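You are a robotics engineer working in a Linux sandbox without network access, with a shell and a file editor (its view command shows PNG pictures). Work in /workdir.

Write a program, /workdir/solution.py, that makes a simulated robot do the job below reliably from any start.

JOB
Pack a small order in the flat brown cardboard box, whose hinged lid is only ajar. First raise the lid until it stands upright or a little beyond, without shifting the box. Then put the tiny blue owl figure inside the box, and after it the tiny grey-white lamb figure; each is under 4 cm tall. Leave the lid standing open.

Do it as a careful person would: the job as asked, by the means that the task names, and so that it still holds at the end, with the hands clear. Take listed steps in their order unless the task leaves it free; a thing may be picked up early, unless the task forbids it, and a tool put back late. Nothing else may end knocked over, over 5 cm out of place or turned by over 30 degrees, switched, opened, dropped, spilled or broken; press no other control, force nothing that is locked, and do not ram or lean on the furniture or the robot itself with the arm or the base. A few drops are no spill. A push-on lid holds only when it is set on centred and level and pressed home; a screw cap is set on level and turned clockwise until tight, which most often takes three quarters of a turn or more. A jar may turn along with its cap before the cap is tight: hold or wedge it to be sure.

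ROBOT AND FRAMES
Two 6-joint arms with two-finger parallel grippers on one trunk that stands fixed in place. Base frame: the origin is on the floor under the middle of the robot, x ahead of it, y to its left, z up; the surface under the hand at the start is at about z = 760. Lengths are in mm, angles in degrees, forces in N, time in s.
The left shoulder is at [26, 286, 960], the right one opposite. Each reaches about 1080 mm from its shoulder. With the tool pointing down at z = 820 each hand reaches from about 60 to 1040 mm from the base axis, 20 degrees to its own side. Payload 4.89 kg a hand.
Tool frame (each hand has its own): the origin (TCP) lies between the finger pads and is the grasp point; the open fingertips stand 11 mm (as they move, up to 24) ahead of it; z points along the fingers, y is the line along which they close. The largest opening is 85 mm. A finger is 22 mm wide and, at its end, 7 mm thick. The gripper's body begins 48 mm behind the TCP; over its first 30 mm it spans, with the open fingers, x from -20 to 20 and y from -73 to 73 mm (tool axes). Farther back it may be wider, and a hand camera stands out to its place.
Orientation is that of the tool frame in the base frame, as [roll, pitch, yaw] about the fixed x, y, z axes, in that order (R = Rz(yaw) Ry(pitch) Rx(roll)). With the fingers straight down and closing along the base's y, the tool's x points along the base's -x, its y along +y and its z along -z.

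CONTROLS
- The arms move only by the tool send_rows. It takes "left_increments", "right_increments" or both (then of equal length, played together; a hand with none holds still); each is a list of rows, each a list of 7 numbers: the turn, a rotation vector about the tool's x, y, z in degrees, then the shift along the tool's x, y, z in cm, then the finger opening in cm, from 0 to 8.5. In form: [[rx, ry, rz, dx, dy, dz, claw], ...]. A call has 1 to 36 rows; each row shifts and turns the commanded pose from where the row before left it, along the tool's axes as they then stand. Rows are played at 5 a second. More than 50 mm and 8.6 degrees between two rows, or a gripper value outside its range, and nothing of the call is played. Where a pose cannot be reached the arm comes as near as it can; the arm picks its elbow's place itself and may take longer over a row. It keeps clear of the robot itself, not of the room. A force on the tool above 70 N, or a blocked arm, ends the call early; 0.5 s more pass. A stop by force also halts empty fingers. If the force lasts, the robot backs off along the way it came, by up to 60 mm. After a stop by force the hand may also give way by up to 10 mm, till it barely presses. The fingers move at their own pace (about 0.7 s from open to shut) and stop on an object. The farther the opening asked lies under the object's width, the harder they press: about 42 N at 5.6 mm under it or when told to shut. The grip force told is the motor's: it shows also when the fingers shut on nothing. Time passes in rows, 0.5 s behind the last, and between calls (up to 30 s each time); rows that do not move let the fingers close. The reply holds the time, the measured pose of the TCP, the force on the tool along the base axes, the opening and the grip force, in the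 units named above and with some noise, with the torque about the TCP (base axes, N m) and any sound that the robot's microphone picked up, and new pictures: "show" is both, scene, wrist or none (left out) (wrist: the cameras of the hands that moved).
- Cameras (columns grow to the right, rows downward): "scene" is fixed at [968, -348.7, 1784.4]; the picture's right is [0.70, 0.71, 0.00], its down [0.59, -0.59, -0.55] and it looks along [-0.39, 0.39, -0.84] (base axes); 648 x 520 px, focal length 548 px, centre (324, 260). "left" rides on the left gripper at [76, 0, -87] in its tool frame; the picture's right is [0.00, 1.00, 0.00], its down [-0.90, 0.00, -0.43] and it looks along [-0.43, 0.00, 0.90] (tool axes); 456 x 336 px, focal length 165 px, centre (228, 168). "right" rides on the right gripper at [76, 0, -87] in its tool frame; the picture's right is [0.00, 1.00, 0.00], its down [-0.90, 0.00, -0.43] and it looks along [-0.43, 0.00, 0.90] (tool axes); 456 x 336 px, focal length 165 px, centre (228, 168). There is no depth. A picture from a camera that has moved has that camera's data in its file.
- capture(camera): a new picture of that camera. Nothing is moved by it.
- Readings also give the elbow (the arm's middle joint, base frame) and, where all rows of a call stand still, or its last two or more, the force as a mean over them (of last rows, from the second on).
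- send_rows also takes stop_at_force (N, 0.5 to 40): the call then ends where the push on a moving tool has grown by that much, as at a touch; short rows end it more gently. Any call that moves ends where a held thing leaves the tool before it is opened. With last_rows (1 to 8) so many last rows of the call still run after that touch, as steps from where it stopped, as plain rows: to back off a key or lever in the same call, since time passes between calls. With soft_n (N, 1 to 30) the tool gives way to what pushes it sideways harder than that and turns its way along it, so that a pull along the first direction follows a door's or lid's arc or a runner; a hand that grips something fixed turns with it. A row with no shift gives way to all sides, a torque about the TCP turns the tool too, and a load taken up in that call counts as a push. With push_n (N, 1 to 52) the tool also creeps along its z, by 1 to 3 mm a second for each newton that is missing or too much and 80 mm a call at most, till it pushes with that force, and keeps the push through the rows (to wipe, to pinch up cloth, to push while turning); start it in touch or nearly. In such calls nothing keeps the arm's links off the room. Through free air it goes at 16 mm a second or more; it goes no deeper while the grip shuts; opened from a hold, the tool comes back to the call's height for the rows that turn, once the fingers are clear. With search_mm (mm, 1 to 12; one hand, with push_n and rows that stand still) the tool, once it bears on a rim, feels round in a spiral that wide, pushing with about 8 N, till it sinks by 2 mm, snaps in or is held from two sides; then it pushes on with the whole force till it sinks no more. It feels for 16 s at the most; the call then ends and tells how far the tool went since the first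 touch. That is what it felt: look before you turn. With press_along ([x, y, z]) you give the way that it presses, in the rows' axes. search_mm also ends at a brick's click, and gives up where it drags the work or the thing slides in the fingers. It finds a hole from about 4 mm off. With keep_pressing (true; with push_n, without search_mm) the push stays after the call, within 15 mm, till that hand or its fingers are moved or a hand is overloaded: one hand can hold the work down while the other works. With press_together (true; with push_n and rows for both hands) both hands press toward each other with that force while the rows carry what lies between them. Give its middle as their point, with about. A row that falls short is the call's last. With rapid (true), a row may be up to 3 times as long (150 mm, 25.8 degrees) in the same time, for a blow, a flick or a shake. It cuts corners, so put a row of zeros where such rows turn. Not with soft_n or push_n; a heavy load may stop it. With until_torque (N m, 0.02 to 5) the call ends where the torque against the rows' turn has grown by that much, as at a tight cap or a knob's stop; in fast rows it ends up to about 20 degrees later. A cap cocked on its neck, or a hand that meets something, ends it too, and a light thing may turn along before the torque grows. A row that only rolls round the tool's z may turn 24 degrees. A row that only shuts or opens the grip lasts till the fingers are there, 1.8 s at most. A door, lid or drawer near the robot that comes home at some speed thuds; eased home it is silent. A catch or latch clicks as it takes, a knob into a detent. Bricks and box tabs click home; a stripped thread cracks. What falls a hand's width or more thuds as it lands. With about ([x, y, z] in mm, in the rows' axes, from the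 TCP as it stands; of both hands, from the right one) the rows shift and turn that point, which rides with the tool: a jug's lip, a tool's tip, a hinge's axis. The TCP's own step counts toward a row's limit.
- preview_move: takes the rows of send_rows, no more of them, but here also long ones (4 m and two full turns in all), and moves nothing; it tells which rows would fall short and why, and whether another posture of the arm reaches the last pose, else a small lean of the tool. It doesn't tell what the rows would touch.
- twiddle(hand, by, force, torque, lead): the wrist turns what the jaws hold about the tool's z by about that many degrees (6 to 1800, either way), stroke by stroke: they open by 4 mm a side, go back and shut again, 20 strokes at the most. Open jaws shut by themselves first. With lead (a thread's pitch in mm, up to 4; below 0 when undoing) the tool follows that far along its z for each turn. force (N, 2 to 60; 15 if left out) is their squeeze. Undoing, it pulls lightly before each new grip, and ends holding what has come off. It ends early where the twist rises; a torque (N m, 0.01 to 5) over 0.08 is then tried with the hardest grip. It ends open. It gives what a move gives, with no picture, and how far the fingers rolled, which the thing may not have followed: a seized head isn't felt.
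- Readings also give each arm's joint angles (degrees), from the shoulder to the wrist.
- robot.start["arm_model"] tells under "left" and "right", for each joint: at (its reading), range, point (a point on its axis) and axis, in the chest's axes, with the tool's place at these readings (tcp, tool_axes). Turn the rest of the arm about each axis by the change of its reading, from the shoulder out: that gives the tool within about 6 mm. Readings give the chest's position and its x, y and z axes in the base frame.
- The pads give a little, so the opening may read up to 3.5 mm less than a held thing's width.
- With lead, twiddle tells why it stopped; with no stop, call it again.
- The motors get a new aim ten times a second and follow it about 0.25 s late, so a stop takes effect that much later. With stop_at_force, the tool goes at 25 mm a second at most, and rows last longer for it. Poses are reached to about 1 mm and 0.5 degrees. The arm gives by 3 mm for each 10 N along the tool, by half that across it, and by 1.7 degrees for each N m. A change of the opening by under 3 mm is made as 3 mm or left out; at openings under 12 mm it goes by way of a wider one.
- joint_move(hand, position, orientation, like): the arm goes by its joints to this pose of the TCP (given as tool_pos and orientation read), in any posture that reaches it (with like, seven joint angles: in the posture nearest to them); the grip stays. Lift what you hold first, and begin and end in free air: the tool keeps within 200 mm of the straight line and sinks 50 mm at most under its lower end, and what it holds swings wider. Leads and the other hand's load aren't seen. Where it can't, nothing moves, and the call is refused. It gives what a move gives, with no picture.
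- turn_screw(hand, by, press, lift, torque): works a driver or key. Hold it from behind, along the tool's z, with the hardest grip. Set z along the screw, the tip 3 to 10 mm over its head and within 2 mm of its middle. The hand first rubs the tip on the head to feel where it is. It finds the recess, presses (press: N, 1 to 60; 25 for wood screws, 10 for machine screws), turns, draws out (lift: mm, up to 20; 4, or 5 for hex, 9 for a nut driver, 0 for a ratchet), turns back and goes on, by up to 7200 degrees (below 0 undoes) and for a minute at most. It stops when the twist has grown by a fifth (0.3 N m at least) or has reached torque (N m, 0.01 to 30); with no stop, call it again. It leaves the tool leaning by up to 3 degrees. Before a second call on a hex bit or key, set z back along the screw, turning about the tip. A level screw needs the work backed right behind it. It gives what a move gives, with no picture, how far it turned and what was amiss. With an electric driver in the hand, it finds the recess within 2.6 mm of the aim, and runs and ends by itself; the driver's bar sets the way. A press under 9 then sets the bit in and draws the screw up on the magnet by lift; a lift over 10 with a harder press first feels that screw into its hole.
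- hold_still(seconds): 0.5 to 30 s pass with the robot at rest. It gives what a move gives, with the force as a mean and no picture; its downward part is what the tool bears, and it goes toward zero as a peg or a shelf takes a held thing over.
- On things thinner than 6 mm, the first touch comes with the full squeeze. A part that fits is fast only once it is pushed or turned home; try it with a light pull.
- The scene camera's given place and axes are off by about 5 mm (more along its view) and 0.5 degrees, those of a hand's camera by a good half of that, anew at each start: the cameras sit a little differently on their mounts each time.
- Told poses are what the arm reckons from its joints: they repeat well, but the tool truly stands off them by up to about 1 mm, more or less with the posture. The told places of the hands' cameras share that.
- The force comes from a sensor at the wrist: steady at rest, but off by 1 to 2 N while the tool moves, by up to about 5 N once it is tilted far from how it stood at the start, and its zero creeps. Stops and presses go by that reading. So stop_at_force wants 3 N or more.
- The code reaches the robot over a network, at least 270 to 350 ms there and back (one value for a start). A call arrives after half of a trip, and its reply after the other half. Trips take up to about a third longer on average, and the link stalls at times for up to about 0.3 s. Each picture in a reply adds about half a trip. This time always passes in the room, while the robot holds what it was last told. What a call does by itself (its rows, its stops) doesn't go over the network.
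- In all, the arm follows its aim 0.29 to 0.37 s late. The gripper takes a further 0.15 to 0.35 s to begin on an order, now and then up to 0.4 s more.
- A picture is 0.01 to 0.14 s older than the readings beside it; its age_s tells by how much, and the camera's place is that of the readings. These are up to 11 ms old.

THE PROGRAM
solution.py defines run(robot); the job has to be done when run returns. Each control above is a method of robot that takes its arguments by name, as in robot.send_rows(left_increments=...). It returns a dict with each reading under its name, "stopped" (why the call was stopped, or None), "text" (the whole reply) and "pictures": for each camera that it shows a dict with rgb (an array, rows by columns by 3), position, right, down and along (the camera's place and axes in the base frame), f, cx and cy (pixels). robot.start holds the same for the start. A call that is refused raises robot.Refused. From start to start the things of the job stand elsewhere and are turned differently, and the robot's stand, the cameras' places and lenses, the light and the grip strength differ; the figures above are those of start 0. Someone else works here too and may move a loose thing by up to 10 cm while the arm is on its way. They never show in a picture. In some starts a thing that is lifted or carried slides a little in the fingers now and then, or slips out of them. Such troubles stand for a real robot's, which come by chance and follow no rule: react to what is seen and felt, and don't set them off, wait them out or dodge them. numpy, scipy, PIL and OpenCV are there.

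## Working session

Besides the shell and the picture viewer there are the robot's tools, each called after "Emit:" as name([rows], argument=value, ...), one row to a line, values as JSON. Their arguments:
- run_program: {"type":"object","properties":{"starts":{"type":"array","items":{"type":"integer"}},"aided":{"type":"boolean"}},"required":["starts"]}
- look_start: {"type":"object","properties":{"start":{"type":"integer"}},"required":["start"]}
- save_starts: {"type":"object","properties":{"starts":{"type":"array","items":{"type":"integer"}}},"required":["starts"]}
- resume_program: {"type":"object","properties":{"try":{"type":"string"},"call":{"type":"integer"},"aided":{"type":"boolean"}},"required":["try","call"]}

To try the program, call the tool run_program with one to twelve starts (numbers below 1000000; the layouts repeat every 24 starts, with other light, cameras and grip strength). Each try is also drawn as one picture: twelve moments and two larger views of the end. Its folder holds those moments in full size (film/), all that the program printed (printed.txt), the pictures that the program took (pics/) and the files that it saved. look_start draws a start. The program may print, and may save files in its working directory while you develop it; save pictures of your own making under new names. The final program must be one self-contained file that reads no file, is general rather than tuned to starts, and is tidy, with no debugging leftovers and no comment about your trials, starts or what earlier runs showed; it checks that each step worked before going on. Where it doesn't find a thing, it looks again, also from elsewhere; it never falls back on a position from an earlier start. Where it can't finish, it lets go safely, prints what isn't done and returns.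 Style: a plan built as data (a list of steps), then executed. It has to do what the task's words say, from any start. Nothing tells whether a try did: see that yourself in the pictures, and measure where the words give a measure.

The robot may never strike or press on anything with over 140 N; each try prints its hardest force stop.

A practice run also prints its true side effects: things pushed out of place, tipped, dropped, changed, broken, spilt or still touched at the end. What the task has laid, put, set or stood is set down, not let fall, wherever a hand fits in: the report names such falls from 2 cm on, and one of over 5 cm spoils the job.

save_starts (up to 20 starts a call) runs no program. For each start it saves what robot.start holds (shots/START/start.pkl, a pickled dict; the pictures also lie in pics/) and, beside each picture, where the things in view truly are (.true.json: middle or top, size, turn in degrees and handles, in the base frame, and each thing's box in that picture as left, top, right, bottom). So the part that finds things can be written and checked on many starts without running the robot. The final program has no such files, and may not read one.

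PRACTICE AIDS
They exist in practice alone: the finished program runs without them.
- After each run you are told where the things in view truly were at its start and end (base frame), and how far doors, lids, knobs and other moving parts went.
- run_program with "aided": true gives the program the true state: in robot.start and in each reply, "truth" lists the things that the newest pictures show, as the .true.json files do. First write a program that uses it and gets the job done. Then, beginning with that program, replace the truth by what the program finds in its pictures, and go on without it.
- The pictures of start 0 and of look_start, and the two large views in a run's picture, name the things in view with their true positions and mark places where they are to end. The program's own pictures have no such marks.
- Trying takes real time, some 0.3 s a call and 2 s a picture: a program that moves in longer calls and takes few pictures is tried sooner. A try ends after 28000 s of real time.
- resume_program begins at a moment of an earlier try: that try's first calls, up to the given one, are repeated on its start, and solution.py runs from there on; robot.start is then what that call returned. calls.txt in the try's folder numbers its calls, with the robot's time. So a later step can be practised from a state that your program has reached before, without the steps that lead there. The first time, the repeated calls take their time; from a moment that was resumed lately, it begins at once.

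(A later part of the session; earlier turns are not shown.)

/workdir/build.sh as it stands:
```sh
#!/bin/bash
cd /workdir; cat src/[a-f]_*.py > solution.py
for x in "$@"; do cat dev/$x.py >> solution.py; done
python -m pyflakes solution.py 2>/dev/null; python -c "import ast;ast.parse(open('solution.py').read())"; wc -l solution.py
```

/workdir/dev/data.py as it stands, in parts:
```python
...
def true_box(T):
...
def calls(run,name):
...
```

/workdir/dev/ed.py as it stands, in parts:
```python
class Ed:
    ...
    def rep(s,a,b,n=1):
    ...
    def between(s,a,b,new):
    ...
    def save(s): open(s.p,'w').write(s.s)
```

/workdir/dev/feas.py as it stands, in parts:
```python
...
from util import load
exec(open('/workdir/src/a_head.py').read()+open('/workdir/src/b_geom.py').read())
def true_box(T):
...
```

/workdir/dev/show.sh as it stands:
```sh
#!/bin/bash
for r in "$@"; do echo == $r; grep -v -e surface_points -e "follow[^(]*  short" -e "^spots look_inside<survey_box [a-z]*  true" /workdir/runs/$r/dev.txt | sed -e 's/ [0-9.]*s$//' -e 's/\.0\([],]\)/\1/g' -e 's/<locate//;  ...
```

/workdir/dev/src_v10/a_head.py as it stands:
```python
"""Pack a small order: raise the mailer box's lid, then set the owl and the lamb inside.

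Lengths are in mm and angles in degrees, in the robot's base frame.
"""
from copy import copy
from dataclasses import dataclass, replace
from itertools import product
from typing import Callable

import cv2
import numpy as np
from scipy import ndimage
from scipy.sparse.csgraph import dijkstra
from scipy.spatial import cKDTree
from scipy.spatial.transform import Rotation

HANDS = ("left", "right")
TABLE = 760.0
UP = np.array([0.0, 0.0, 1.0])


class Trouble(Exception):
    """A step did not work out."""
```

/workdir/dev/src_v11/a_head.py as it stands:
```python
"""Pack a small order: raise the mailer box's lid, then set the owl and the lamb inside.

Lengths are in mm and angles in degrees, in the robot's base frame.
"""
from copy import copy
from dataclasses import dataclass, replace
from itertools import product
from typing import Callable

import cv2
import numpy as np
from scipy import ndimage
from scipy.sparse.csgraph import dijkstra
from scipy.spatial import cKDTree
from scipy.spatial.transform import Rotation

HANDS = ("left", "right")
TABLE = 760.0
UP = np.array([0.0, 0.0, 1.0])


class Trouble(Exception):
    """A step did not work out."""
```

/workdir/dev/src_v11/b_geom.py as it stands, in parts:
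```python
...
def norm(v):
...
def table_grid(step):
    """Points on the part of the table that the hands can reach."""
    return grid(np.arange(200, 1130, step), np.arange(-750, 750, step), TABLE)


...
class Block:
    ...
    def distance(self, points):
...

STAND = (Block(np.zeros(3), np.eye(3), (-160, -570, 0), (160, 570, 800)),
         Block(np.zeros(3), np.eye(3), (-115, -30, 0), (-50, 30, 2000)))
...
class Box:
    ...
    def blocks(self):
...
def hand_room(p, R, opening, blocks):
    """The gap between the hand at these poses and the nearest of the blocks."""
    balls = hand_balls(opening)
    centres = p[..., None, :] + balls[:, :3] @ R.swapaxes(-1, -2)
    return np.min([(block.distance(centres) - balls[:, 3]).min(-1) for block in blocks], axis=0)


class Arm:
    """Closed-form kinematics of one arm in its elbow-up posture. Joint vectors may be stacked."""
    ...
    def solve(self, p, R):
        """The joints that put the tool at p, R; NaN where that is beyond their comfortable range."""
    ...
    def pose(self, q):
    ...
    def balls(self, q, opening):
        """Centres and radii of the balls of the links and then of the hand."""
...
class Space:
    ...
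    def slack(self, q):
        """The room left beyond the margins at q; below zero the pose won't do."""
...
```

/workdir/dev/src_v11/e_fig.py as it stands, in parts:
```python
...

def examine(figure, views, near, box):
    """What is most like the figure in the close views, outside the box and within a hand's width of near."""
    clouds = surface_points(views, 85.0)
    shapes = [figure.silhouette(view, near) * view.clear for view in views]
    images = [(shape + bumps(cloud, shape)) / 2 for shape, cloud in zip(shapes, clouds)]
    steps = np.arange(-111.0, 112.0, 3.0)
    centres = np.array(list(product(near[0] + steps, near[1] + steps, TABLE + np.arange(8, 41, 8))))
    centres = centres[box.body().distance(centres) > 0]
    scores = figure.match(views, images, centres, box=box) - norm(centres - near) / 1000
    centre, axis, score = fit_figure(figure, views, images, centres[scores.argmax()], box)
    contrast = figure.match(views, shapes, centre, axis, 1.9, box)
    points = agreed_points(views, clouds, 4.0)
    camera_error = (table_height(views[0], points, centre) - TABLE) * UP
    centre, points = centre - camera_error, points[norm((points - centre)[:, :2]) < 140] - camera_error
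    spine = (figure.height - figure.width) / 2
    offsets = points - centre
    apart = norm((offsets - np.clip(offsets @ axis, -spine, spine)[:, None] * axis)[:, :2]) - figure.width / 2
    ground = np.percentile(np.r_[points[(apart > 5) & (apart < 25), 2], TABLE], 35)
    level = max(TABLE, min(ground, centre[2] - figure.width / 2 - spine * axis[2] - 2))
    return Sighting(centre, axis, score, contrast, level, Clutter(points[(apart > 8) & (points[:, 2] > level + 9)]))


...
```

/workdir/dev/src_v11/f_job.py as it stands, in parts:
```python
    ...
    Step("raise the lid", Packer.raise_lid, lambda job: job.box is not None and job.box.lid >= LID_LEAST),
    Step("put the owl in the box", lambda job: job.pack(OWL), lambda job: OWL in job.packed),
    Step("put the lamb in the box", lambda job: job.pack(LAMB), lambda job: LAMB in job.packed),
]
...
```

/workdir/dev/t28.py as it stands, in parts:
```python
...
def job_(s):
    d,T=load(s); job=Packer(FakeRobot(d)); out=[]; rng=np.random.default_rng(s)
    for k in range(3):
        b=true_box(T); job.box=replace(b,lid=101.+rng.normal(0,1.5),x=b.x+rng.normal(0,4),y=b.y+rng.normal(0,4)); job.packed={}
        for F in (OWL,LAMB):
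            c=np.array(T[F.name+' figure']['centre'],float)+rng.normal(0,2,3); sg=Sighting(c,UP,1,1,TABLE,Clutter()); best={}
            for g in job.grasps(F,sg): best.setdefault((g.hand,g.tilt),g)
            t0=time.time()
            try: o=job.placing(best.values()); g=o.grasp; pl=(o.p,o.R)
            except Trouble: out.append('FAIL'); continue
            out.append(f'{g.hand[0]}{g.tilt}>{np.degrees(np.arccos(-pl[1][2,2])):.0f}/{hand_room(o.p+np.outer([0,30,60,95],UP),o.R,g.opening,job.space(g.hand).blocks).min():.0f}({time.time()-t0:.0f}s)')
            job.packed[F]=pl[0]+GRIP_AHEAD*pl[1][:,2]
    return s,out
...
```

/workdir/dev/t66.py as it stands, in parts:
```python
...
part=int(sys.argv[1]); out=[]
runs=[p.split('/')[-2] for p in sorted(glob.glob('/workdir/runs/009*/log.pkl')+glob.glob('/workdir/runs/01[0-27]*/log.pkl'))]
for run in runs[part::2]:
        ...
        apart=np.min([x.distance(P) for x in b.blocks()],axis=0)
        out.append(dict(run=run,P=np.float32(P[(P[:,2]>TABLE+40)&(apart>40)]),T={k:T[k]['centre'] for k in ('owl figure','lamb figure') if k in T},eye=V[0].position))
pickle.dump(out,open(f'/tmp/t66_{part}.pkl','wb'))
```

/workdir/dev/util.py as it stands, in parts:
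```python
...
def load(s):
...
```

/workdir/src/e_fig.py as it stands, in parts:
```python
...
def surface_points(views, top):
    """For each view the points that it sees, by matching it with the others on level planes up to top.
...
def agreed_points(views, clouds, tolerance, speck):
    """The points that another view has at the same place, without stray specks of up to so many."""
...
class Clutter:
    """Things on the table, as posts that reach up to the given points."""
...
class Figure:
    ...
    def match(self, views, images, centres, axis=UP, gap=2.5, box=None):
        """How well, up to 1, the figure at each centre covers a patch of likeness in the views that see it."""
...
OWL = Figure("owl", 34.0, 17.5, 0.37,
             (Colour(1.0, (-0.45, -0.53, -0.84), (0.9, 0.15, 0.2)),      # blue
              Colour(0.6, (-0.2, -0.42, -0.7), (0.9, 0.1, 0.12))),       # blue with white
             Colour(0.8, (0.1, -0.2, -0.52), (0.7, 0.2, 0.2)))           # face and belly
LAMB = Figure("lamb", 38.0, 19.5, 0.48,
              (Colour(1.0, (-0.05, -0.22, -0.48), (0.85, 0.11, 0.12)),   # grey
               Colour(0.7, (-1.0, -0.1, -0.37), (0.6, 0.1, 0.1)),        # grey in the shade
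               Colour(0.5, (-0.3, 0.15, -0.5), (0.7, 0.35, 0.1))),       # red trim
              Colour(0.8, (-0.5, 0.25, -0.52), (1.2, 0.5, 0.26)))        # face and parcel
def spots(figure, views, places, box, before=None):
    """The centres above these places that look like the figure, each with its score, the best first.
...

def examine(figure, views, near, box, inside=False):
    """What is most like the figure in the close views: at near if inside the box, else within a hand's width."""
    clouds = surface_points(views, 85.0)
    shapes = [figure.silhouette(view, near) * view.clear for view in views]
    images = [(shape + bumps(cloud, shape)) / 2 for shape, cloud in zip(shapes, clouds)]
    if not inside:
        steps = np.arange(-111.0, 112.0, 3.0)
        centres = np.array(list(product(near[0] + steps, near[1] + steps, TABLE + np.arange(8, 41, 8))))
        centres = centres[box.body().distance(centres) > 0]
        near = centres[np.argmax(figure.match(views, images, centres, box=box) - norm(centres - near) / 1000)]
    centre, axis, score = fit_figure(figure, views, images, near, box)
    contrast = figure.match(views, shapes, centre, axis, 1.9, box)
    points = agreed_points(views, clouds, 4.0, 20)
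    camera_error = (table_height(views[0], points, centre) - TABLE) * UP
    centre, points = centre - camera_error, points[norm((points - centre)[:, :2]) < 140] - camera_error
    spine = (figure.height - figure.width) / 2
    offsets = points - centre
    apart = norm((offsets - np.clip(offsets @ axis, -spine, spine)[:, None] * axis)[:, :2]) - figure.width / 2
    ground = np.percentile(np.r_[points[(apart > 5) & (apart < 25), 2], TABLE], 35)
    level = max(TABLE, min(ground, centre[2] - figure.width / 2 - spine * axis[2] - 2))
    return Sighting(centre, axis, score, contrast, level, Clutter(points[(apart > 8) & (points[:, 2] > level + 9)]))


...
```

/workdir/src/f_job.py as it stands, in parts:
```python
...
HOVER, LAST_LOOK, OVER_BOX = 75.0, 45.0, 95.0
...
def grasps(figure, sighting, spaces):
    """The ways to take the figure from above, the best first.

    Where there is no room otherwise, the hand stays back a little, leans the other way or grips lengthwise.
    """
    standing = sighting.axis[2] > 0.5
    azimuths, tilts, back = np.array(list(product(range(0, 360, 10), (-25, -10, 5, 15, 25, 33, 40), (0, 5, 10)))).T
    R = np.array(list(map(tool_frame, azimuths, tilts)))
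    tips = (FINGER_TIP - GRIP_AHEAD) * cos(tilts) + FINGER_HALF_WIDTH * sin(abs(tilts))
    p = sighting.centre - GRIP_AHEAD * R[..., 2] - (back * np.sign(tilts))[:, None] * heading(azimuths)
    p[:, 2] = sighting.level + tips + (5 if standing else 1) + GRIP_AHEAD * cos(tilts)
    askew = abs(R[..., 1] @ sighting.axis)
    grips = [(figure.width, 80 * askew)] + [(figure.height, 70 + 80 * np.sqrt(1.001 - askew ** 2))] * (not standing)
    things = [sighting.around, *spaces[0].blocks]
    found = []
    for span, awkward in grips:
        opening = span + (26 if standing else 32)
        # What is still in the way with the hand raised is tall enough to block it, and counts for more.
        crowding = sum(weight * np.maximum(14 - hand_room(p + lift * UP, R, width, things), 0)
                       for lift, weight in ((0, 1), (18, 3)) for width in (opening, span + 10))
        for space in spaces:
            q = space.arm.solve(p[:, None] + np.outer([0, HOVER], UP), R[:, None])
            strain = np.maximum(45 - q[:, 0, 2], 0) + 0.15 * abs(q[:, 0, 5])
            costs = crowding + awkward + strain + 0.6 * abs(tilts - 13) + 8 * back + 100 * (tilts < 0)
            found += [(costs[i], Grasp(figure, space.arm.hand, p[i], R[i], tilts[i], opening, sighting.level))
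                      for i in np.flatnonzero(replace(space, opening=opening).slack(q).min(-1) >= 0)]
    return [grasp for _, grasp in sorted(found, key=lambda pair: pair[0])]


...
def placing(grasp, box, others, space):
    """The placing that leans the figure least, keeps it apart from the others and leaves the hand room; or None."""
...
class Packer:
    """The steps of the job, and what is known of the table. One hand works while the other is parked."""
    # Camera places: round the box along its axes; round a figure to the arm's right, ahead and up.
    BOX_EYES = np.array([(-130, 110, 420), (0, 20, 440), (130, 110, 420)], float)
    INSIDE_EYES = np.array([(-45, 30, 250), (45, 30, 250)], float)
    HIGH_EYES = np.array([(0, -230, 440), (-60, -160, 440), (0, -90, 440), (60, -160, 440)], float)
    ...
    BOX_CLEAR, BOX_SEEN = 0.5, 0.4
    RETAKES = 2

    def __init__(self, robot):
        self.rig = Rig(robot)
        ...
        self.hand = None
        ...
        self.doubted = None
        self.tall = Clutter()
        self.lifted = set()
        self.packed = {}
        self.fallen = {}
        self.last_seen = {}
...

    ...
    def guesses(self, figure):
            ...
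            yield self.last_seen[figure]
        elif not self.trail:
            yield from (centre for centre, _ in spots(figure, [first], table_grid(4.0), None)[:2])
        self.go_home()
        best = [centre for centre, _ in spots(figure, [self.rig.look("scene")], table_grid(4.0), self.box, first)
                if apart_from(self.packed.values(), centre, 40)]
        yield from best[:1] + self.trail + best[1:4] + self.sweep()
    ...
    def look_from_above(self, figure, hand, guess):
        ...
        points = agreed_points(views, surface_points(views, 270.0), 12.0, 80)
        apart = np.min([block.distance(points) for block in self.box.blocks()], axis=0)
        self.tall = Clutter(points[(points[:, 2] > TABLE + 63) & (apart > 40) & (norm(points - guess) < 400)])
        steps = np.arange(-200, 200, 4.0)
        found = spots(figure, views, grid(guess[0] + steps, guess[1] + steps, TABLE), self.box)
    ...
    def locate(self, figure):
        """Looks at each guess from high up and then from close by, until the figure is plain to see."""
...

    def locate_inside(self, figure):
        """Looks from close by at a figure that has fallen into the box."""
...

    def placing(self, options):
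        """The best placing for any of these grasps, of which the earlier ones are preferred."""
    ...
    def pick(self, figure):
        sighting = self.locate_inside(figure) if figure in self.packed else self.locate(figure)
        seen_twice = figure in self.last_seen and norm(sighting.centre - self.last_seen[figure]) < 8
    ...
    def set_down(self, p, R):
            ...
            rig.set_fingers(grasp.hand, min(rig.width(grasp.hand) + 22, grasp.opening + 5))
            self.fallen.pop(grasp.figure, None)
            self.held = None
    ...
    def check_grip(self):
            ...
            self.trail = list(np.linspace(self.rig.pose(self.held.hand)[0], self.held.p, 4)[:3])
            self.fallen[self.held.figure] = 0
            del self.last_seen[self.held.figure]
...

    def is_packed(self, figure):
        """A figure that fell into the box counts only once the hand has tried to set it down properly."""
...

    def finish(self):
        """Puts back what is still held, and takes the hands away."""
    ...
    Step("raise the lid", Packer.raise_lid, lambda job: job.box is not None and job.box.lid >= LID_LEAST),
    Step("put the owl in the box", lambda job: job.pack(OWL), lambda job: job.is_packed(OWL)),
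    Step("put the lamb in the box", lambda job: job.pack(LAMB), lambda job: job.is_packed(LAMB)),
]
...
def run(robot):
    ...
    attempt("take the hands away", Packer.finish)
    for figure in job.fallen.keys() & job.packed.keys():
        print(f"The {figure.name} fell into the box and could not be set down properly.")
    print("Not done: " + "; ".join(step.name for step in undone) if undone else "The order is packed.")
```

```bash
cd /workdir; dev/show.sh 018_start75 | grep -v -e "^spots" -e "^fit_figure locate" -e box_shift -e "^refit_box find_box" | cut -c1-160 | head -60; dev/show.sh 018_start74 | grep -v -e "^spots" -e "^fit_figure locate"  -e "^refit_box find_box"| cut -c1-160 | sed -n '4,70p'
```

```text
== 018_start75
refit_box survey_box [447.7, -86.1, 240.8, 22.5] sup 0.61 err [1.4, -1, 0.1, -1.1]
shut right 0.0
refit_box survey_box [447.7, -87.4, 241.1, 98.7] sup 0.64 err [0.4, -2.3, 0.5, -1.2]
examine locate [863.4, 132.5, 781.6] score 0.85 contrast 0.85 level 762.6 n 1421
placing left tilt 25 az 10.0 [859.3, 131.8, 794] -> ([410, -94, 793], 70, 25.0) room 12.0
fit_figure last_look owl [868.9, 129.7, 781.6] axis [0, 0, 1] 0.90 true [869, 132, 777] tilt 0
shut left 17.2
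placing left tilt 25 az 10.0 [862, 130.4, 794] -> ([410, -94, 793], 70, 25.0) room 12.0
shut left 0.0
DROPPED at [400, -63, 888]
refit_box survey_box [450.9, -85.4, 241.5, 99.2] sup 0.64 err [3.6, -0.4, 0.9, -0.7]
contents look_inside owl@[401, -52, 779] true [402, -57, 780] tilt 0 true [1019, 147, 779] tilt 0
fit_figure pick owl [402.8, -55.1, 792.3] axis [0, 0, 1] 0.73 true [402, -57, 780] tilt 0
examine pick [402.8, -55.1, 787] score 0.73 contrast 0.88 level 763.8 n 1954
placing right tilt 15 az 110.0 [403.6, -57.5, 794.9] -> ([420, -83, 793], 90, 15.0) room 16.0
fit_figure last_look owl [401.1, -55.8, 787] axis [0, 0, 1] 0.89 true [402, -57, 780] tilt 0
shut right 17.2
placing right tilt 15 az 110.0 [402.8, -57.9, 794.9] -> ([420, -83, 793], 90, 15.0) room 16.0
shut right 0.0
DROPPED at [511, -128, 888]
refit_box survey_box [450.9, -82.2, 241, 98.4] sup 0.66 err [3.7, 2.9, 0.4, -1.5]
contents look_inside owl@[515, -128, 770] true [512, -127, 780] tilt 0 true [1019, 147, 779] tilt 0
fit_figure pick owl [511.6, -129.4, 783.6] axis [0, 0, 1] 0.77 true [512, -127, 780] tilt 0
examine pick [511.6, -129.4, 786.6] score 0.77 contrast 0.80 level 767.6 n 1640
placing right tilt 15 az -20.0 [509.2, -128.5, 798.6] -> ([422, -68, 793], 10, 15.0) room 14.0
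fit_figure last_look owl [509.3, -130, 786.6] axis [0, 0, 1] 0.81 true [512, -127, 780] tilt 0
shut right 17.6
placing right tilt 15 az -20.0 [508, -128.8, 798.6] -> ([422, -68, 793], 10, 15.0) room 14.0
follow carry STOP short [0.4, 0.1, 20.3] w 17.6
refit_box survey_box [447, -85.1, 241.3, 99.4] sup 0.61 err [-0.3, -0, 0.7, -0.6]
contents look_inside owl@[422, -68, 779] true [424, -68, 780] tilt 0 true [1019, 147, 779] tilt 0
examine locate [711.1, 489.9, 779.5] score 0.38 contrast 0.52 level 760.0 n 1170
examine locate [718.4, 490.2, 759.8] score 0.30 contrast 0.60 level 760.0 n 3012
examine locate [797.9, 331.4, 782.5] score 0.35 contrast 0.16 level 761.5 n 958
examine locate [797.5, 329.1, 778.4] score 0.44 contrast 0.38 level 764.9 n 1635
refit_box survey_box [450.5, -81.2, 241.3, 99.1] sup 0.65 err [3.2, 3.8, 0.6, -0.9]
contents look_inside owl@[423, -63, 779] true [424, -68, 780] tilt 0 true [1019, 147, 779] tilt 0
cpu 345
box_shift confirm_box<raise_lid 2.1 true 4.5
refit_box survey_box [424.5, -74.9, 260, 101] sup 0.60 err [-1.2, -4.3, 0.4, 0.3]
examine locate [863.7, 129.8, 780.8] score 0.83 contrast 0.84 level 761.8 n 1583
placing left tilt 15 az 0.0 [861.1, 129.8, 792.8] -> ([391, -93, 793], 90, 23.0) room 13.0
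fit_figure last_look owl [868.1, 135.3, 780.8] axis [0, 0, 1] 0.83 true [869, 132, 777] tilt 0
shut left 16.8
placing left tilt 15 az 0.0 [863.3, 132.5, 792.8] -> ([391, -93, 793], 90, 23.0) room 13.0
shut left 0.0
DROPPED at [393, -63, 888]
refit_box survey_box [429.2, -69.5, 259.9, 101.2] sup 0.68 err [3.5, 1.1, 0.3, 0.5]
contents look_inside owl@[401, -25, 779] true [403, -29, 771] tilt 86 true [1035, 130, 779] tilt 0
fit_figure pick owl [399.5, -25, 774.6] axis [0.3, 1, 0] 0.55 true [403, -29, 771] tilt 86
examine pick [399.5, -25, 773.8] score 0.55 contrast 0.66 level 763.1 n 1402
placing right tilt 33 az 90.0 [399.5, -30.4, 790.2] -> ([457, -68, 789], 40, 25.0) room 16.0
fit_figure last_look owl [401.8, -25.6, 773.8] axis [0.3, 1, 0] 0.48 true [403, -29, 771] tilt 86
shut right 18.8
placing right tilt 33 az 90.0 [400.6, -30.7, 790.2] -> ([457, -68, 789], 40, 25.0) room 16.0
shut right 0.0
DROPPED at [423, -73, 884]
refit_box survey_box [425.1, -75.7, 260, 100.9] sup 0.61 err [-0.5, -5.1, 0.4, 0.2]
contents look_inside owl@[392, -88, 779] true [396, -88, 771] tilt 88 true [1035, 130, 779] tilt 0
fit_figure pick owl [391.7, -88.7, 777] axis [1, 0.3, 0] 0.51 true [396, -88, 771] tilt 88
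examine pick [391.7, -88.7, 774.7] score 0.51 contrast 0.95 level 764.0 n 1932
placing right tilt 15 az -160.0 [394.1, -87.9, 791] -> ([395, -83, 789], 110, 15.0) room 15.0
fit_figure last_look owl [391.7, -89, 774.7] axis [1, 0.3, 0] 0.85 true [396, -88, 771] tilt 88
shut right 19.2
box_shift confirm_box<carry 5.6 true 5.9
placing right tilt 15 az -160.0 [394.1, -88, 791] -> ([395, -83, 789], 110, 15.0) room 15.0
box_shift confirm_box<carry 4.2 true 5.9
follow carry STOP short [0.3, 0.8, 15.9] w 19.2
refit_box survey_box [425.1, -75.4, 259.9, 101] sup 0.61 err [-0.5, -4.8, 0.3, 0.2]
contents look_inside owl@[393, -82, 779] true [396, -84, 771] tilt 88 true [1035, 130, 779] tilt 0
examine locate [1032.8, 133.6, 784.5] score 0.87 contrast 0.92 level 760.0 n 1612
placing left tilt 33 az -20.0 [1027.7, 135.5, 791.1] -> ([458, -83, 793], 140, 25.0) room 10.0
fit_figure last_look lamb [1035.4, 132.1, 784.5] axis [0, 0, 1] 0.97 true [1035, 130, 779] tilt 0
shut left 20.4
placing left tilt 33 az -20.0 [1029, 134.7, 791.1] -> ([458, -83, 793], 140, 25.0) room 10.0
shut left 0.0
DROPPED at [467, -138, 888]
refit_box survey_box [428.8, -68.9, 259.9, 100.9] sup 0.66 err [3.1, 1.7, 0.3, 0.1]
contents look_inside owl@[390, -80, 779] lamb@[456, -141, 779] true [396, -84, 771] tilt 88 true [461, -146, 783] tilt 29
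fit_figure pick lamb [455.8, -142.5, 792.3] axis [0, 0, 1] 0.77 true [461, -146, 783] tilt 29
examine pick [455.8, -142.5, 791.5] score 0.77 contrast 0.81 level 770.5 n 771
placing right tilt 15 az -100.0 [458, -130.1, 801.5] -> ([452, -101, 793], -60, 15.0) room 14.0
fit_figure last_look lamb [457.8, -145.7, 791.5] axis [0, 0, 1] 0.81 true [461, -146, 783] tilt 29
shut right 20.4
placing right tilt 15 az -100.0 [459, -131.7, 801.5] -> ([452, -101, 793], -60, 15.0) room 14.0
shut right 0.0
DROPPED at [377, -93, 888]
refit_box survey_box [425, -78.5, 260, 101.5] sup 0.61 err [-0.6, -6.9, 0.4, 0.7]
contents look_inside owl@[402, -90, 779] lamb@[382, -135, 779] true [407, -86, 771] tilt 88 true [384, -135, 772] tilt 87
fit_figure pick lamb [379.5, -143.5, 763.8] axis [1, 0, 0] 0.50 true [384, -135, 772] tilt 87
examine pick [379.5, -143.5, 762.3] score 0.50 contrast 0.42 level 760.0 n 2128
placing right tilt 5 az 10.0 [378.6, -143.6, 785.9] -> ([447, -122, 788], -80, 5.0) room 11.0
shut right 26.0
box_shift confirm_box<carry 104.1 true 68.0
refit_box survey_box [431.5, -95.6, 261.6, 113.8] sup 0.07 err [149.5, -4.6, -8.4, 12.5]
follow survey_box STOP short [-0.4, -0.1, 0.1] w 23.6
box_shift confirm_box<raise_lid 111.0 true 254.4
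refit_box survey_box [305.1, -148.6, 89, 112.5] sup 0.21 err [-221, -83.5, -75.4, 19.1]
refit_box survey_box [248, -282.6, 178.6, 112.7] sup 0.13 err [35.9, -223.7, -75.8, 19.3]
refit_box survey_box [291.8, -420.7, -2.1, 52.6] sup 0.17 err [-156.3, 68.5, -166.5, -40.9]
follow find_box STOP short [22.6, -28.3, -1.8] w 23.2
follow  STOP short [0.6, 0.5, 21.8] w 23.2
cpu 484
```

```bash
cd /workdir/dev; cat > t68.py <<'E'
from data import *
exec(compile(open('/workdir/src/f_job.py').read(),'f_job','exec'))
run='018_start75'
D=pickle.load(open(f'/workdir/runs/{run}/log.pkl','rb')); d0,_=load(0)
arm=Arm('left',D['start'])
for i,e in enumerate(D['log']):
    if i>len(D['log'])-32: print(i,e['tag'][:20],e['cam'],e['q']['left'].round().tolist(),arm.pose(e['q']['left'])[0].round().tolist(),e['q']['right'].round().tolist())
for who,a,T in [c for c in calls(run,'surface_points') if c[1][1]>200]:
    V=a[0]; P=agreed_points(V,surface_points(V,270.),12.,80); P=P[P[:,2]>TABLE+63]
    print(V[0].position.round(),len(V),len(P),np.unique(np.round(P[:,:2]/150)*150,axis=0).astype(int).tolist())
E
python t68.py; grep "^spots" ../runs/018_start75/dev.txt | cut -c1-170 | tail -22; sed -n 56,64p ../runs/016_start100/calls.txt >/dev/null; grep -n "" ../runs/016_start100/calls.txt | sed -n 38,56p | cut -d: -f2 | tr '\n' ';'
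```

```text
72 locate<pick left [-9.0, 57.0, 42.0, 108.0, 86.0, -23.0] [953.0, 403.0, 903.0] [-46.0, -23.0, 107.0, 84.0, 90.0, -46.0]
73 locate<pick left [-4.0, 47.0, 61.0, 118.0, 87.0, -19.0] [893.0, 337.0, 903.0] [-46.0, -23.0, 107.0, 84.0, 90.0, -46.0]
74 locate<pick left [-3.0, 30.0, 92.0, 130.0, 84.0, -33.0] [746.0, 302.0, 903.0] [-46.0, -23.0, 107.0, 84.0, 90.0, -46.0]
75 locate<pick left [-8.0, 37.0, 79.0, 124.0, 84.0, -37.0] [814.0, 359.0, 903.0] [-46.0, -23.0, 107.0, 84.0, 90.0, -46.0]
76 locate<pick left [-2.0, 45.0, 66.0, 119.0, 84.0, -31.0] [865.0, 288.0, 903.0] [-46.0, -23.0, 107.0, 84.0, 90.0, -46.0]
77 locate<pick left [3.0, 37.0, 79.0, 126.0, 86.0, -27.0] [799.0, 230.0, 902.0] [-46.0, -23.0, 107.0, 84.0, 90.0, -46.0]
78 guesses<locate<pick scene [13.0, 4.0, 87.0, 90.0, 90.0, 13.0] [534.0, 173.0, 1138.0] [11.0, 1.0, 83.0, 84.0, 90.0, 11.0]
79 locate<pick left [4.0, -53.0, 117.0, 61.0, 99.0, -71.0] [154.0, 319.0, 1146.0] [-46.0, -23.0, 107.0, 84.0, 90.0, -46.0]
80 locate<pick left [-16.0, -48.0, 117.0, 69.0, 100.0, -92.0] [228.0, 373.0, 1146.0] [-46.0, -23.0, 107.0, 84.0, 90.0, -46.0]
81 locate<pick left [5.0, -32.0, 112.0, 76.0, 100.0, -70.0] [293.0, 306.0, 1146.0] [-46.0, -23.0, 107.0, 84.0, 90.0, -46.0]
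82 locate<pick left [20.0, -36.0, 112.0, 71.0, 98.0, -54.0] [219.0, 254.0, 1146.0] [-46.0, -23.0, 107.0, 84.0, 90.0, -46.0]
83 survey_box left [55.0, 45.0, 40.0, 86.0, 110.0, -95.0] [471.0, -266.0, 1075.0] [-46.0, -23.0, 107.0, 84.0, 90.0, -46.0]
84 survey_box left [57.0, 43.0, 39.0, 68.0, 116.0, -60.0] [426.0, -202.0, 1087.0] [-46.0, -23.0, 107.0, 84.0, 90.0, -46.0]
85 survey_box left [66.0, -3.0, 123.0, 154.0, 112.0, -151.0] [238.0, -78.0, 1064.0] [-46.0, -23.0, 107.0, 84.0, 90.0, -46.0]
86 survey_box scene [66.0, -3.0, 123.0, 154.0, 112.0, -151.0] [238.0, -78.0, 1064.0] [-46.0, -23.0, 107.0, 84.0, 90.0, -46.0]
87 look_inside<survey_b left [56.0, 53.0, 50.0, 88.0, 117.0, -61.0] [463.0, -228.0, 894.0] [-46.0, -23.0, 107.0, 84.0, 90.0, -46.0]
88 look_inside<survey_b left [59.0, 42.0, 70.0, 96.0, 116.0, -57.0] [384.0, -185.0, 896.0] [-46.0, -23.0, 107.0, 84.0, 90.0, -46.0]
89 survey_box left [56.0, 55.0, 23.0, 72.0, 120.0, -77.0] [497.0, -257.0, 1067.0] [-46.0, -23.0, 107.0, 84.0, 90.0, -46.0]
90 survey_box left [57.0, 43.0, 39.0, 68.0, 117.0, -59.0] [428.0, -199.0, 1086.0] [-46.0, -23.0, 107.0, 84.0, 90.0, -46.0]
91 survey_box left [56.0, 54.0, 25.0, 72.0, 119.0, -77.0] [496.0, -256.0, 1066.0] [-46.0, -23.0, 107.0, 84.0, 90.0, -46.0]
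92 survey_box left [57.0, 43.0, 40.0, 68.0, 116.0, -60.0] [430.0, -198.0, 1087.0] [-46.0, -23.0, 107.0, 84.0, 90.0, -46.0]
93 survey_box left [56.0, 54.0, 24.0, 72.0, 120.0, -77.0] [496.0, -256.0, 1067.0] [-46.0, -23.0, 107.0, 84.0, 90.0, -46.0]
94 survey_box left [57.0, 43.0, 40.0, 68.0, 116.0, -60.0] [430.0, -198.0, 1087.0] [-46.0, -23.0, 107.0, 84.0, 90.0, -46.0]
95 survey_box left [56.0, 54.0, 25.0, 72.0, 119.0, -77.0] [496.0, -256.0, 1067.0] [-46.0, -23.0, 107.0, 84.0, 90.0, -46.0]
96 survey_box left [57.0, 43.0, 39.0, 68.0, 117.0, -59.0] [429.0, -198.0, 1086.0] [-46.0, -23.0, 107.0, 84.0, 90.0, -46.0]
97 survey_box left [56.0, 54.0, 24.0, 72.0, 119.0, -77.0] [495.0, -256.0, 1067.0] [-46.0, -23.0, 107.0, 84.0, 90.0, -46.0]
98 survey_box left [57.0, 43.0, 40.0, 68.0, 117.0, -60.0] [430.0, -198.0, 1087.0] [-46.0, -23.0, 107.0, 84.0, 90.0, -46.0]
99 survey_box left [56.0, 54.0, 24.0, 72.0, 120.0, -77.0] [496.0, -256.0, 1067.0] [-46.0, -23.0, 107.0, 84.0, 90.0, -46.0]
100 survey_box left [57.0, 43.0, 40.0, 68.0, 116.0, -60.0] [429.0, -199.0, 1087.0] [-46.0, -23.0, 107.0, 84.0, 90.0, -46.0]
101 survey_box left [56.0, 54.0, 25.0, 73.0, 120.0, -78.0] [497.0, -256.0, 1067.0] [-46.0, -23.0, 107.0, 84.0, 90.0, -46.0]
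102 survey_box left [57.0, 43.0, 39.0, 67.0, 116.0, -59.0] [429.0, -198.0, 1087.0] [-46.0, -23.0, 107.0, 84.0, 90.0, -46.0]
[ 654.  210. 1200.] 4 9279 [[900, -450], [900, -300], [900, -150], [1050, -600], [1050, -450], [1050, -300], [1050, -150], [1050, 300]]
[ 553.  426. 1199.] 4 4741 [[750, 750], [900, -300], [900, -150], [1050, -450], [1050, -300], [1050, -150], [1050, 900], [1200, 900]]
[ 647.  424. 1200.] 4 5668 [[900, -300], [1050, -450], [1050, -300], [1050, -150], [1050, 0], [1050, 900], [1200, -450], [1200, 900]]
[ 138.  376. 1244.] 4 1385 [[-150, 0], [0, 300], [0, 450], [450, 0]]
spots guesses<locate<pick owl 0.89@[872.0, 134.0, 778.0] 0.45@[768.0, 458.0, 768.0] 0.44@[764.0, 418.0, 790.0] true [869.0, 132.0, 777.0] tilt 0 0.8s
spots locate<pick owl 0.87@[864.0, 134.0, 778.0] 0.54@[784.0, 234.0, 768.0] 0.47@[848.0, 194.0, 768.0] true [869.0, 132.0, 777.0] tilt 0 0.5s
spots guesses<locate<pick lamb 0.78@[784.0, 430.0, 778.0] 0.70@[876.0, 426.0, 768.0] 0.64@[708.0, 354.0, 768.0] true [1019.0, 147.0, 779.0] tilt 0 1.0s
spots locate<pick lamb 0.70@[716.0, 490.0, 768.0] 0.46@[708.0, 350.0, 790.0] 0.44@[792.0, 338.0, 790.0] true [1019.0, 147.0, 779.0] tilt 0 0.7s
spots locate<pick lamb 0.48@[720.0, 490.0, 768.0] 0.42@[796.0, 334.0, 778.0] 0.41@[800.0, 246.0, 768.0] true [1019.0, 147.0, 779.0] tilt 0 0.7s
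spots guesses<locate<pick lamb 1.35@[416.0, -70.0, 778.0] 0.89@[328.0, 398.0, 778.0] 0.76@[780.0, 442.0, 778.0] true [1019.0, 147.0, 779.0] tilt 0 1.7s
spots locate<pick lamb 0.23@[164.0, 454.0, 790.0] true [1019.0, 147.0, 779.0] tilt 0 0.8s
spots guesses<locate<pick lamb 0.78@[784.0, 430.0, 778.0] 0.70@[876.0, 426.0, 768.0] 0.64@[708.0, 354.0, 768.0] true [1019.0, 147.0, 779.0] tilt 0 0.9s
spots guesses<locate<pick lamb 0.78@[784.0, 430.0, 778.0] 0.70@[876.0, 426.0, 768.0] 0.64@[708.0, 354.0, 768.0] true [1019.0, 147.0, 779.0] tilt 0 1.0s
spots guesses<locate<pick lamb 0.78@[784.0, 430.0, 778.0] 0.70@[876.0, 426.0, 768.0] 0.64@[708.0, 354.0, 768.0] true [1019.0, 147.0, 779.0] tilt 0 1.0s
spots guesses<locate<pick lamb 0.78@[784.0, 430.0, 778.0] 0.70@[876.0, 426.0, 768.0] 0.64@[708.0, 354.0, 768.0] true [1019.0, 147.0, 779.0] tilt 0 1.0s
spots guesses<locate<pick lamb 0.78@[784.0, 430.0, 778.0] 0.70@[876.0, 426.0, 768.0] 0.64@[708.0, 354.0, 768.0] true [1019.0, 147.0, 779.0] tilt 0 1.0s
spots guesses<locate<pick lamb 0.78@[784.0, 430.0, 778.0] 0.70@[876.0, 426.0, 768.0] 0.64@[708.0, 354.0, 768.0] true [1019.0, 147.0, 779.0] tilt 0 0.9s
spots guesses<locate<pick lamb 0.78@[784.0, 430.0, 778.0] 0.70@[876.0, 426.0, 768.0] 0.64@[708.0, 354.0, 768.0] true [1019.0, 147.0, 779.0] tilt 0 0.8s
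38 97.9 s capture;39 109.2 s send_rows;40 111.2 s send_rows;41 118.2 s send_rows;42 120.4 s send_rows;43 120.8 s capture;44 124.0 s send_rows;45 126.0 s send_rows;46 128.1 s send_rows;47 128.4 s capture;48 128.9 s capture;49 137.9 s send_rows;50 138.2 s capture;51 138.8 s capture;52 144.4 s send_rows;53 145.8 s send_rows;54 148.0 s send_rows;55 150.9 s send_rows;56 151.3 s capture;
```

```bash
cd /workdir; python - <<'E'
import sys; sys.path.insert(0,'dev')
from ed import Ed
old=open('dev/src_v11/e_fig.py').read()
e=Ed('src/e_fig.py')
i=old.index("def examine(figure, views, near, box):"); j=old.index("    contrast = figure.match(",i)
e.between("def examine(figure, views, near, box, inside=False):","    contrast = figure.match(",old[i:j]); e.save()
e=Ed('src/f_job.py')
e.between("    def locate_inside(self, figure):","    def placing(self, options):","")
e.between("    def is_packed(self, figure):","    def finish(self):","")
e.rep("self.locate_inside(figure) if figure in self.packed else self.locate(figure)","self.locate(figure)")
e.rep("    RETAKES = 2\n","")
e.rep("lambda job: job.is_packed(OWL)","lambda job: OWL in job.packed").rep("lambda job: job.is_packed(LAMB)","lambda job: LAMB in job.packed")
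e.rep("self.fallen = {}","self.fallen = set()").rep("self.fallen.pop(grasp.figure, None)","self.fallen.discard(grasp.figure)").rep("self.fallen[self.held.figure] = 0","self.fallen.add(self.held.figure)")
e.rep("job.fallen.keys() & job.packed.keys()","job.fallen.intersection(job.packed)").rep("fell into the box and could not be set down properly.","fell into the box instead of being set down.")
e.save()
E
cd dev; cat > t69.py <<'E'
from data import *
part=int(sys.argv[1])
runs=[p.split('/')[-2] for p in sorted(glob.glob('/workdir/runs/009*/log.pkl')+glob.glob('/workdir/runs/01[0-8]*/log.pkl'))]
for run in runs[part::2]:
    S=[c for c in calls(run,'surface_points') if c[1][1]>200]
    if not S: continue
    who,a,T=S[0]; V=a[0]
    if 'lamb figure' not in T: print(run,'no lamb'); continue
    c=np.array(T['lamb figure']['centre'],float); o=np.array(T['owl figure']['centre'],float); b=replace(true_box(T),lid=100); t0=time.time()
    P=spots(LAMB,V,table_grid(4.0),b)
    tr=[s for x,s in P if norm((x-c)[:2])<30]; f=[(s,x) for x,s in P if norm((x-c)[:2])>=30]
    print(run[-3:],f'{norm(c-o):.0f} true {tr[0] if tr else 0:.2f} false',*[f'{s:.2f}@{(x-o)[:2].round().astype(int).tolist()}' for s,x in f[:2]],f'{time.time()-t0:.0f}s',flush=True)
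E
export OMP_NUM_THREADS=1 OPENBLAS_NUM_THREADS=1; time (python t69.py 0 >/tmp/o0 & python t69.py 1 > /tmp/o1; wait); cat /tmp/o0 /tmp/o1 | sort -k4 -n | cut -c1-80
```

```text
107 128 true 0.81 false 0.72@[123, 740] 0.55@[-13, 280] 3s
t35 128 true 0.83 false 0.52@[-241, 280] 0.52@[-165, 216] 3s
t59 128 true 0.89 false 0.58@[-5, 292] 0.51@[71, -12] 3s
t40 165 true 0.95 false 0.52@[-169, -444] 0.51@[-61, 204] 3s
t64 165 true 0.98 false 0.54@[-69, 200] 0.52@[67, -16] 3s
t55 186 true 1.00 false 0.69@[-133, -734] 0.67@[-133, -710] 3s
t52 215 true 1.01 false 0.61@[-61, 202] 0.59@[-137, -714] 3s
109 207 true 1.02 false 0.54@[-65, 210] 0.54@[-161, 222] 3s
t67 151 true 1.03 false 0.69@[139, 760] 0.58@[75, -12] 3s
t53 149 true 1.05 false 0.63@[-141, -748] 0.57@[-137, -592] 3s
t43 151 true 1.06 false 0.60@[131, 740] 0.55@[-237, 764] 3s
t46 126 true 1.06 false 0.63@[-145, -754] 0.59@[-145, -710] 3s
t49 126 true 1.06 false 0.67@[-141, -750] 0.58@[-81, -750] 3s
t50 166 true 1.06 false 0.53@[-69, 198] 0.52@[63, -18] 3s
t70 126 true 1.06 false 0.68@[-133, -738] 0.66@[-133, -714] 3s
t72 95 true 1.06 false 0.62@[-151, 348] 0.54@[-167, 224] 3s
t61 207 true 1.07 false 0.52@[71, -18] 0.52@[-61, 202] 3s
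t66 138 true 1.07 false 0.53@[-61, 204] 0.49@[-97, -600] 3s
t73 126 true 1.08 false 0.62@[-153, 354] 0.59@[-165, 222] 3s
100 215 true 1.11 false 0.58@[-169, 226] 0.55@[-153, 346] 3s
t42 138 true 1.11 false 0.58@[-205, 280] 0.57@[-65, 208] 3s
t74 166 true 1.11 false 0.60@[-73, 110] 0.52@[71, -18] 3s
t75 151 true 1.15 false 0.57@[-69, 206] 0.51@[63, -10] 3s
t51 151 true 1.16 false 0.56@[-173, -458] 0.53@[-97, -598] 3s
t34 137 true 1.18 false 0.65@[-141, -756] 0.65@[-137, -716] 3s
t44 127 true 1.18 false 0.58@[-151, 346] 0.52@[-123, 134] 3s
t57 158 true 1.18 false 0.63@[-67, 196] 0.62@[-155, 348] 3s
t60 84 true 1.19 false 0.66@[-149, -746] 0.57@[-149, -606] 3s
t65 116 true 1.19 false 0.76@[-129, -754] 0.74@[-129, -710] 3s
t36 84 true 1.20 false 0.68@[-141, -722] 0.63@[-141, -698] 3s
t68 127 true 1.20 false 0.56@[-151, 354] 0.53@[-71, 114] 3s
t45 78 true 1.21 false 0.65@[-137, -722] 0.64@[-137, -746] 3s
t47 147 true 1.22 false 0.70@[-137, -736] 0.66@[-137, -712] 3s
t63 71 true 1.22 false 0.58@[-153, 354] 0.56@[-121, 134] 3s
t69 78 true 1.22 false 0.62@[-149, 350] 0.57@[-165, 226] 3s
t71 147 true 1.22 false 0.60@[-141, -728] 0.56@[-69, 196] 3s
t41 116 true 1.23 false 0.72@[-145, -746] 0.62@[-89, -742] 3s
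t39 71 true 1.24 false 0.61@[-153, 346] 0.58@[-65, 202] 3s
t56 114 true 1.25 false 0.51@[-71, 112] 0.50@[65, -20] 3s
real	1m30.870s
user	2m41.016s
sys	0m9.018s
```

```bash
cd /workdir; python - <<'E'
import sys; sys.path.insert(0,'dev')
from ed import Ed
e=Ed('src/f_job.py')
e.rep("""        elif not self.trail:
""","""        elif not self.trail:
            for views in self.overhead[:3]:
                yield from (centre for centre, score in spots(figure, views, table_grid(4.0), self.box)[:1]
                            if score > 0.75)
""")
e.rep("""        self.tall = Clutter()
""","""        self.overhead = []
        self.tall = Clutter()
""")
e.rep("""        apart = np.min([block.distance(points) for block in self.box.blocks()], axis=0)
        self.tall = Clutter(points[(points[:, 2] > TABLE + 63) & (apart > 40) & (norm(points - guess) < 400)])
""","""        points = points[(points[:, 0] > TABLE_NEAR) & (points[:, 2] > TABLE + 63) & (norm(points - guess) < 400)]
        self.tall = Clutter(points[distance_to(self.box.blocks(), points) > 40])
        self.overhead.append(views)
""")
e.rep("""    things = [sighting.around, *spaces[0].blocks]
""","""    blocks = spaces[0].blocks
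    things = [sighting.around, *blocks]
""")
e.rep("""        for space in spaces:
            q = space.arm.solve(p[:, None] + np.outer([0, HOVER], UP), R[:, None])
""","""        between_pads = p + np.linspace(-opening / 2, opening / 2, 15)[:, None, None] * R[..., 1]
        straddles = distance_to(blocks, between_pads).min(0) < 3
        for space in spaces:
            q = space.arm.solve(p[:, None] + np.outer([0, HOVER], UP), R[:, None])
            free = ~straddles & (replace(space, opening=opening).slack(q).min(-1) >= 0)
""")
e.rep("""for i in np.flatnonzero(replace(space, opening=opening).slack(q).min(-1) >= 0)]""","""for i in np.flatnonzero(free)]""")
e.rep("""    Where there is no room otherwise, the hand stays back a little, leans the other way or grips lengthwise.
""","""    Where there is no room otherwise, the hand stays back a little, leans the other way or grips lengthwise;
    it never takes a wall of the box between its fingers.
""")
e.save()
e=Ed('src/b_geom.py')
e.rep("""STAND = (""",'''def distance_to(blocks, points):
    return np.min([block.distance(points) for block in blocks], axis=0)


STAND = (''')
e.rep("""    return np.min([(block.distance(centres) - balls[:, 3]).min(-1) for block in blocks], axis=0)""","""    return (distance_to(blocks, centres) - balls[:, 3]).min(-1)""")
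e.rep("np.arange(200, 1130, step)","np.arange(TABLE_NEAR, TABLE_FAR, step)")
e.save()
e=Ed('src/a_head.py')
e.rep("TABLE = 760.0\n","TABLE = 760.0\nTABLE_NEAR, TABLE_FAR = 200.0, 1130.0\n"); e.save()
E
./build.sh; cd dev; python t59.py; python t28.py | grep -e '-25' -e '-10' -e FAIL; python t36.py
```

```text
1435 solution.py
0 back0:FAIL0 back8:FAIL0 r0:l40/66(1+0s) r8:l40/66(1+1s)
1 back0:FAIL0 back8:FAIL0
2 back0:FAIL0 back8:FAIL0 l0:r15/66(1+0s) l8:r15/66(1+0s)
3 back0:FAIL0 back8:FAIL0 l0:r15/66(1+0s) l8:r15/66(1+0s)
4 l0:r15/66(1+1s) l8:r15/66(1+1s)
5 back0:FAIL0 back8:FAIL0
6 front0:l15/66(1+0s) front8:l15/66(1+0s) l0:r15/66(1+0s) l8:r15/66(1+0s)
7 front0:r15/66(1+0s) front8:r15/66(1+0s)
8 front0:r15/66(1+0s) front8:r15/66(1+0s) r0:l15/66(1+0s) r8:l15/66(1+0s)
9 front0:r15/66(1+0s) front8:r15/66(1+0s)
10 back0:FAIL0 back8:FAIL0 l0:r15/66(1+0s) l8:r15/66(1+0s)
11 back0:FAIL0 back8:FAIL0 l0:r15/66(1+0s) l8:r15/66(1+0s)
12 front0:l15/66(1+0s) front8:l15/66(1+0s) l0:r15/66(1+0s) l8:r15/66(1+0s)
13 r0:l15/66(1+0s) r8:l15/66(1+0s)
14 back0:FAIL0 back8:FAIL0 l0:r15/66(1+0s) l8:r15/66(1+0s)
15 back0:FAIL0 back8:FAIL0 l0:r15/66(1+0s) l8:r15/66(1+0s)
16 front0:l15/66(1+0s) front8:l15/66(1+0s) l0:r40/66(1+1s) l8:r40/66(1+1s)
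17 l0:r15/66(1+0s) l8:r15/66(1+0s)
18 r0:l40/66(1+1s) r8:l40/66(1+2s)
19 front0:r15/66(1+0s) front8:r15/66(1+0s) r0:l40/66(1+1s) r8:l40/66(1+1s)
20 back0:FAIL0 back8:FAIL0 r0:r15/66(1+0s) r8:r15/66(1+0s)
21 back0:FAIL0 back8:FAIL0 l0:r15/66(1+0s) l8:r15/66(1+0s)
22 front0:l15/66(1+2s) front8:l15/66(1+2s) r0:r25/66(1+2s) r8:l5/66(1+2s)
23 front0:r15/66(1+0s) front8:r15/66(1+0s) r0:r40/66(1+0s) r8:r33/66(1+1s)
14:l15@0=10 t3:l15@10=11 31:l5@0=12 34:l15@10=11 35:r15@0=10 36:l15@0=10 39:l15@0=10 40:l15@10=11 41:l15@0=10 42:l5@-170=12 43:l15@10=11 44:l15@0=10 45:l15@10=11 46:l15@10=11 47:l5@10=13 49:l15@10=11 50:l15@0=10 51:l25@10=9 53:l5@10=13 55:l15@10=11 57:l25@0=8
```

```bash
cd /workdir; ./build.sh; awk 'length>120 {print NR": "length}' solution.py; cp -r src dev/src_v12
```

```text
1435 solution.py
```

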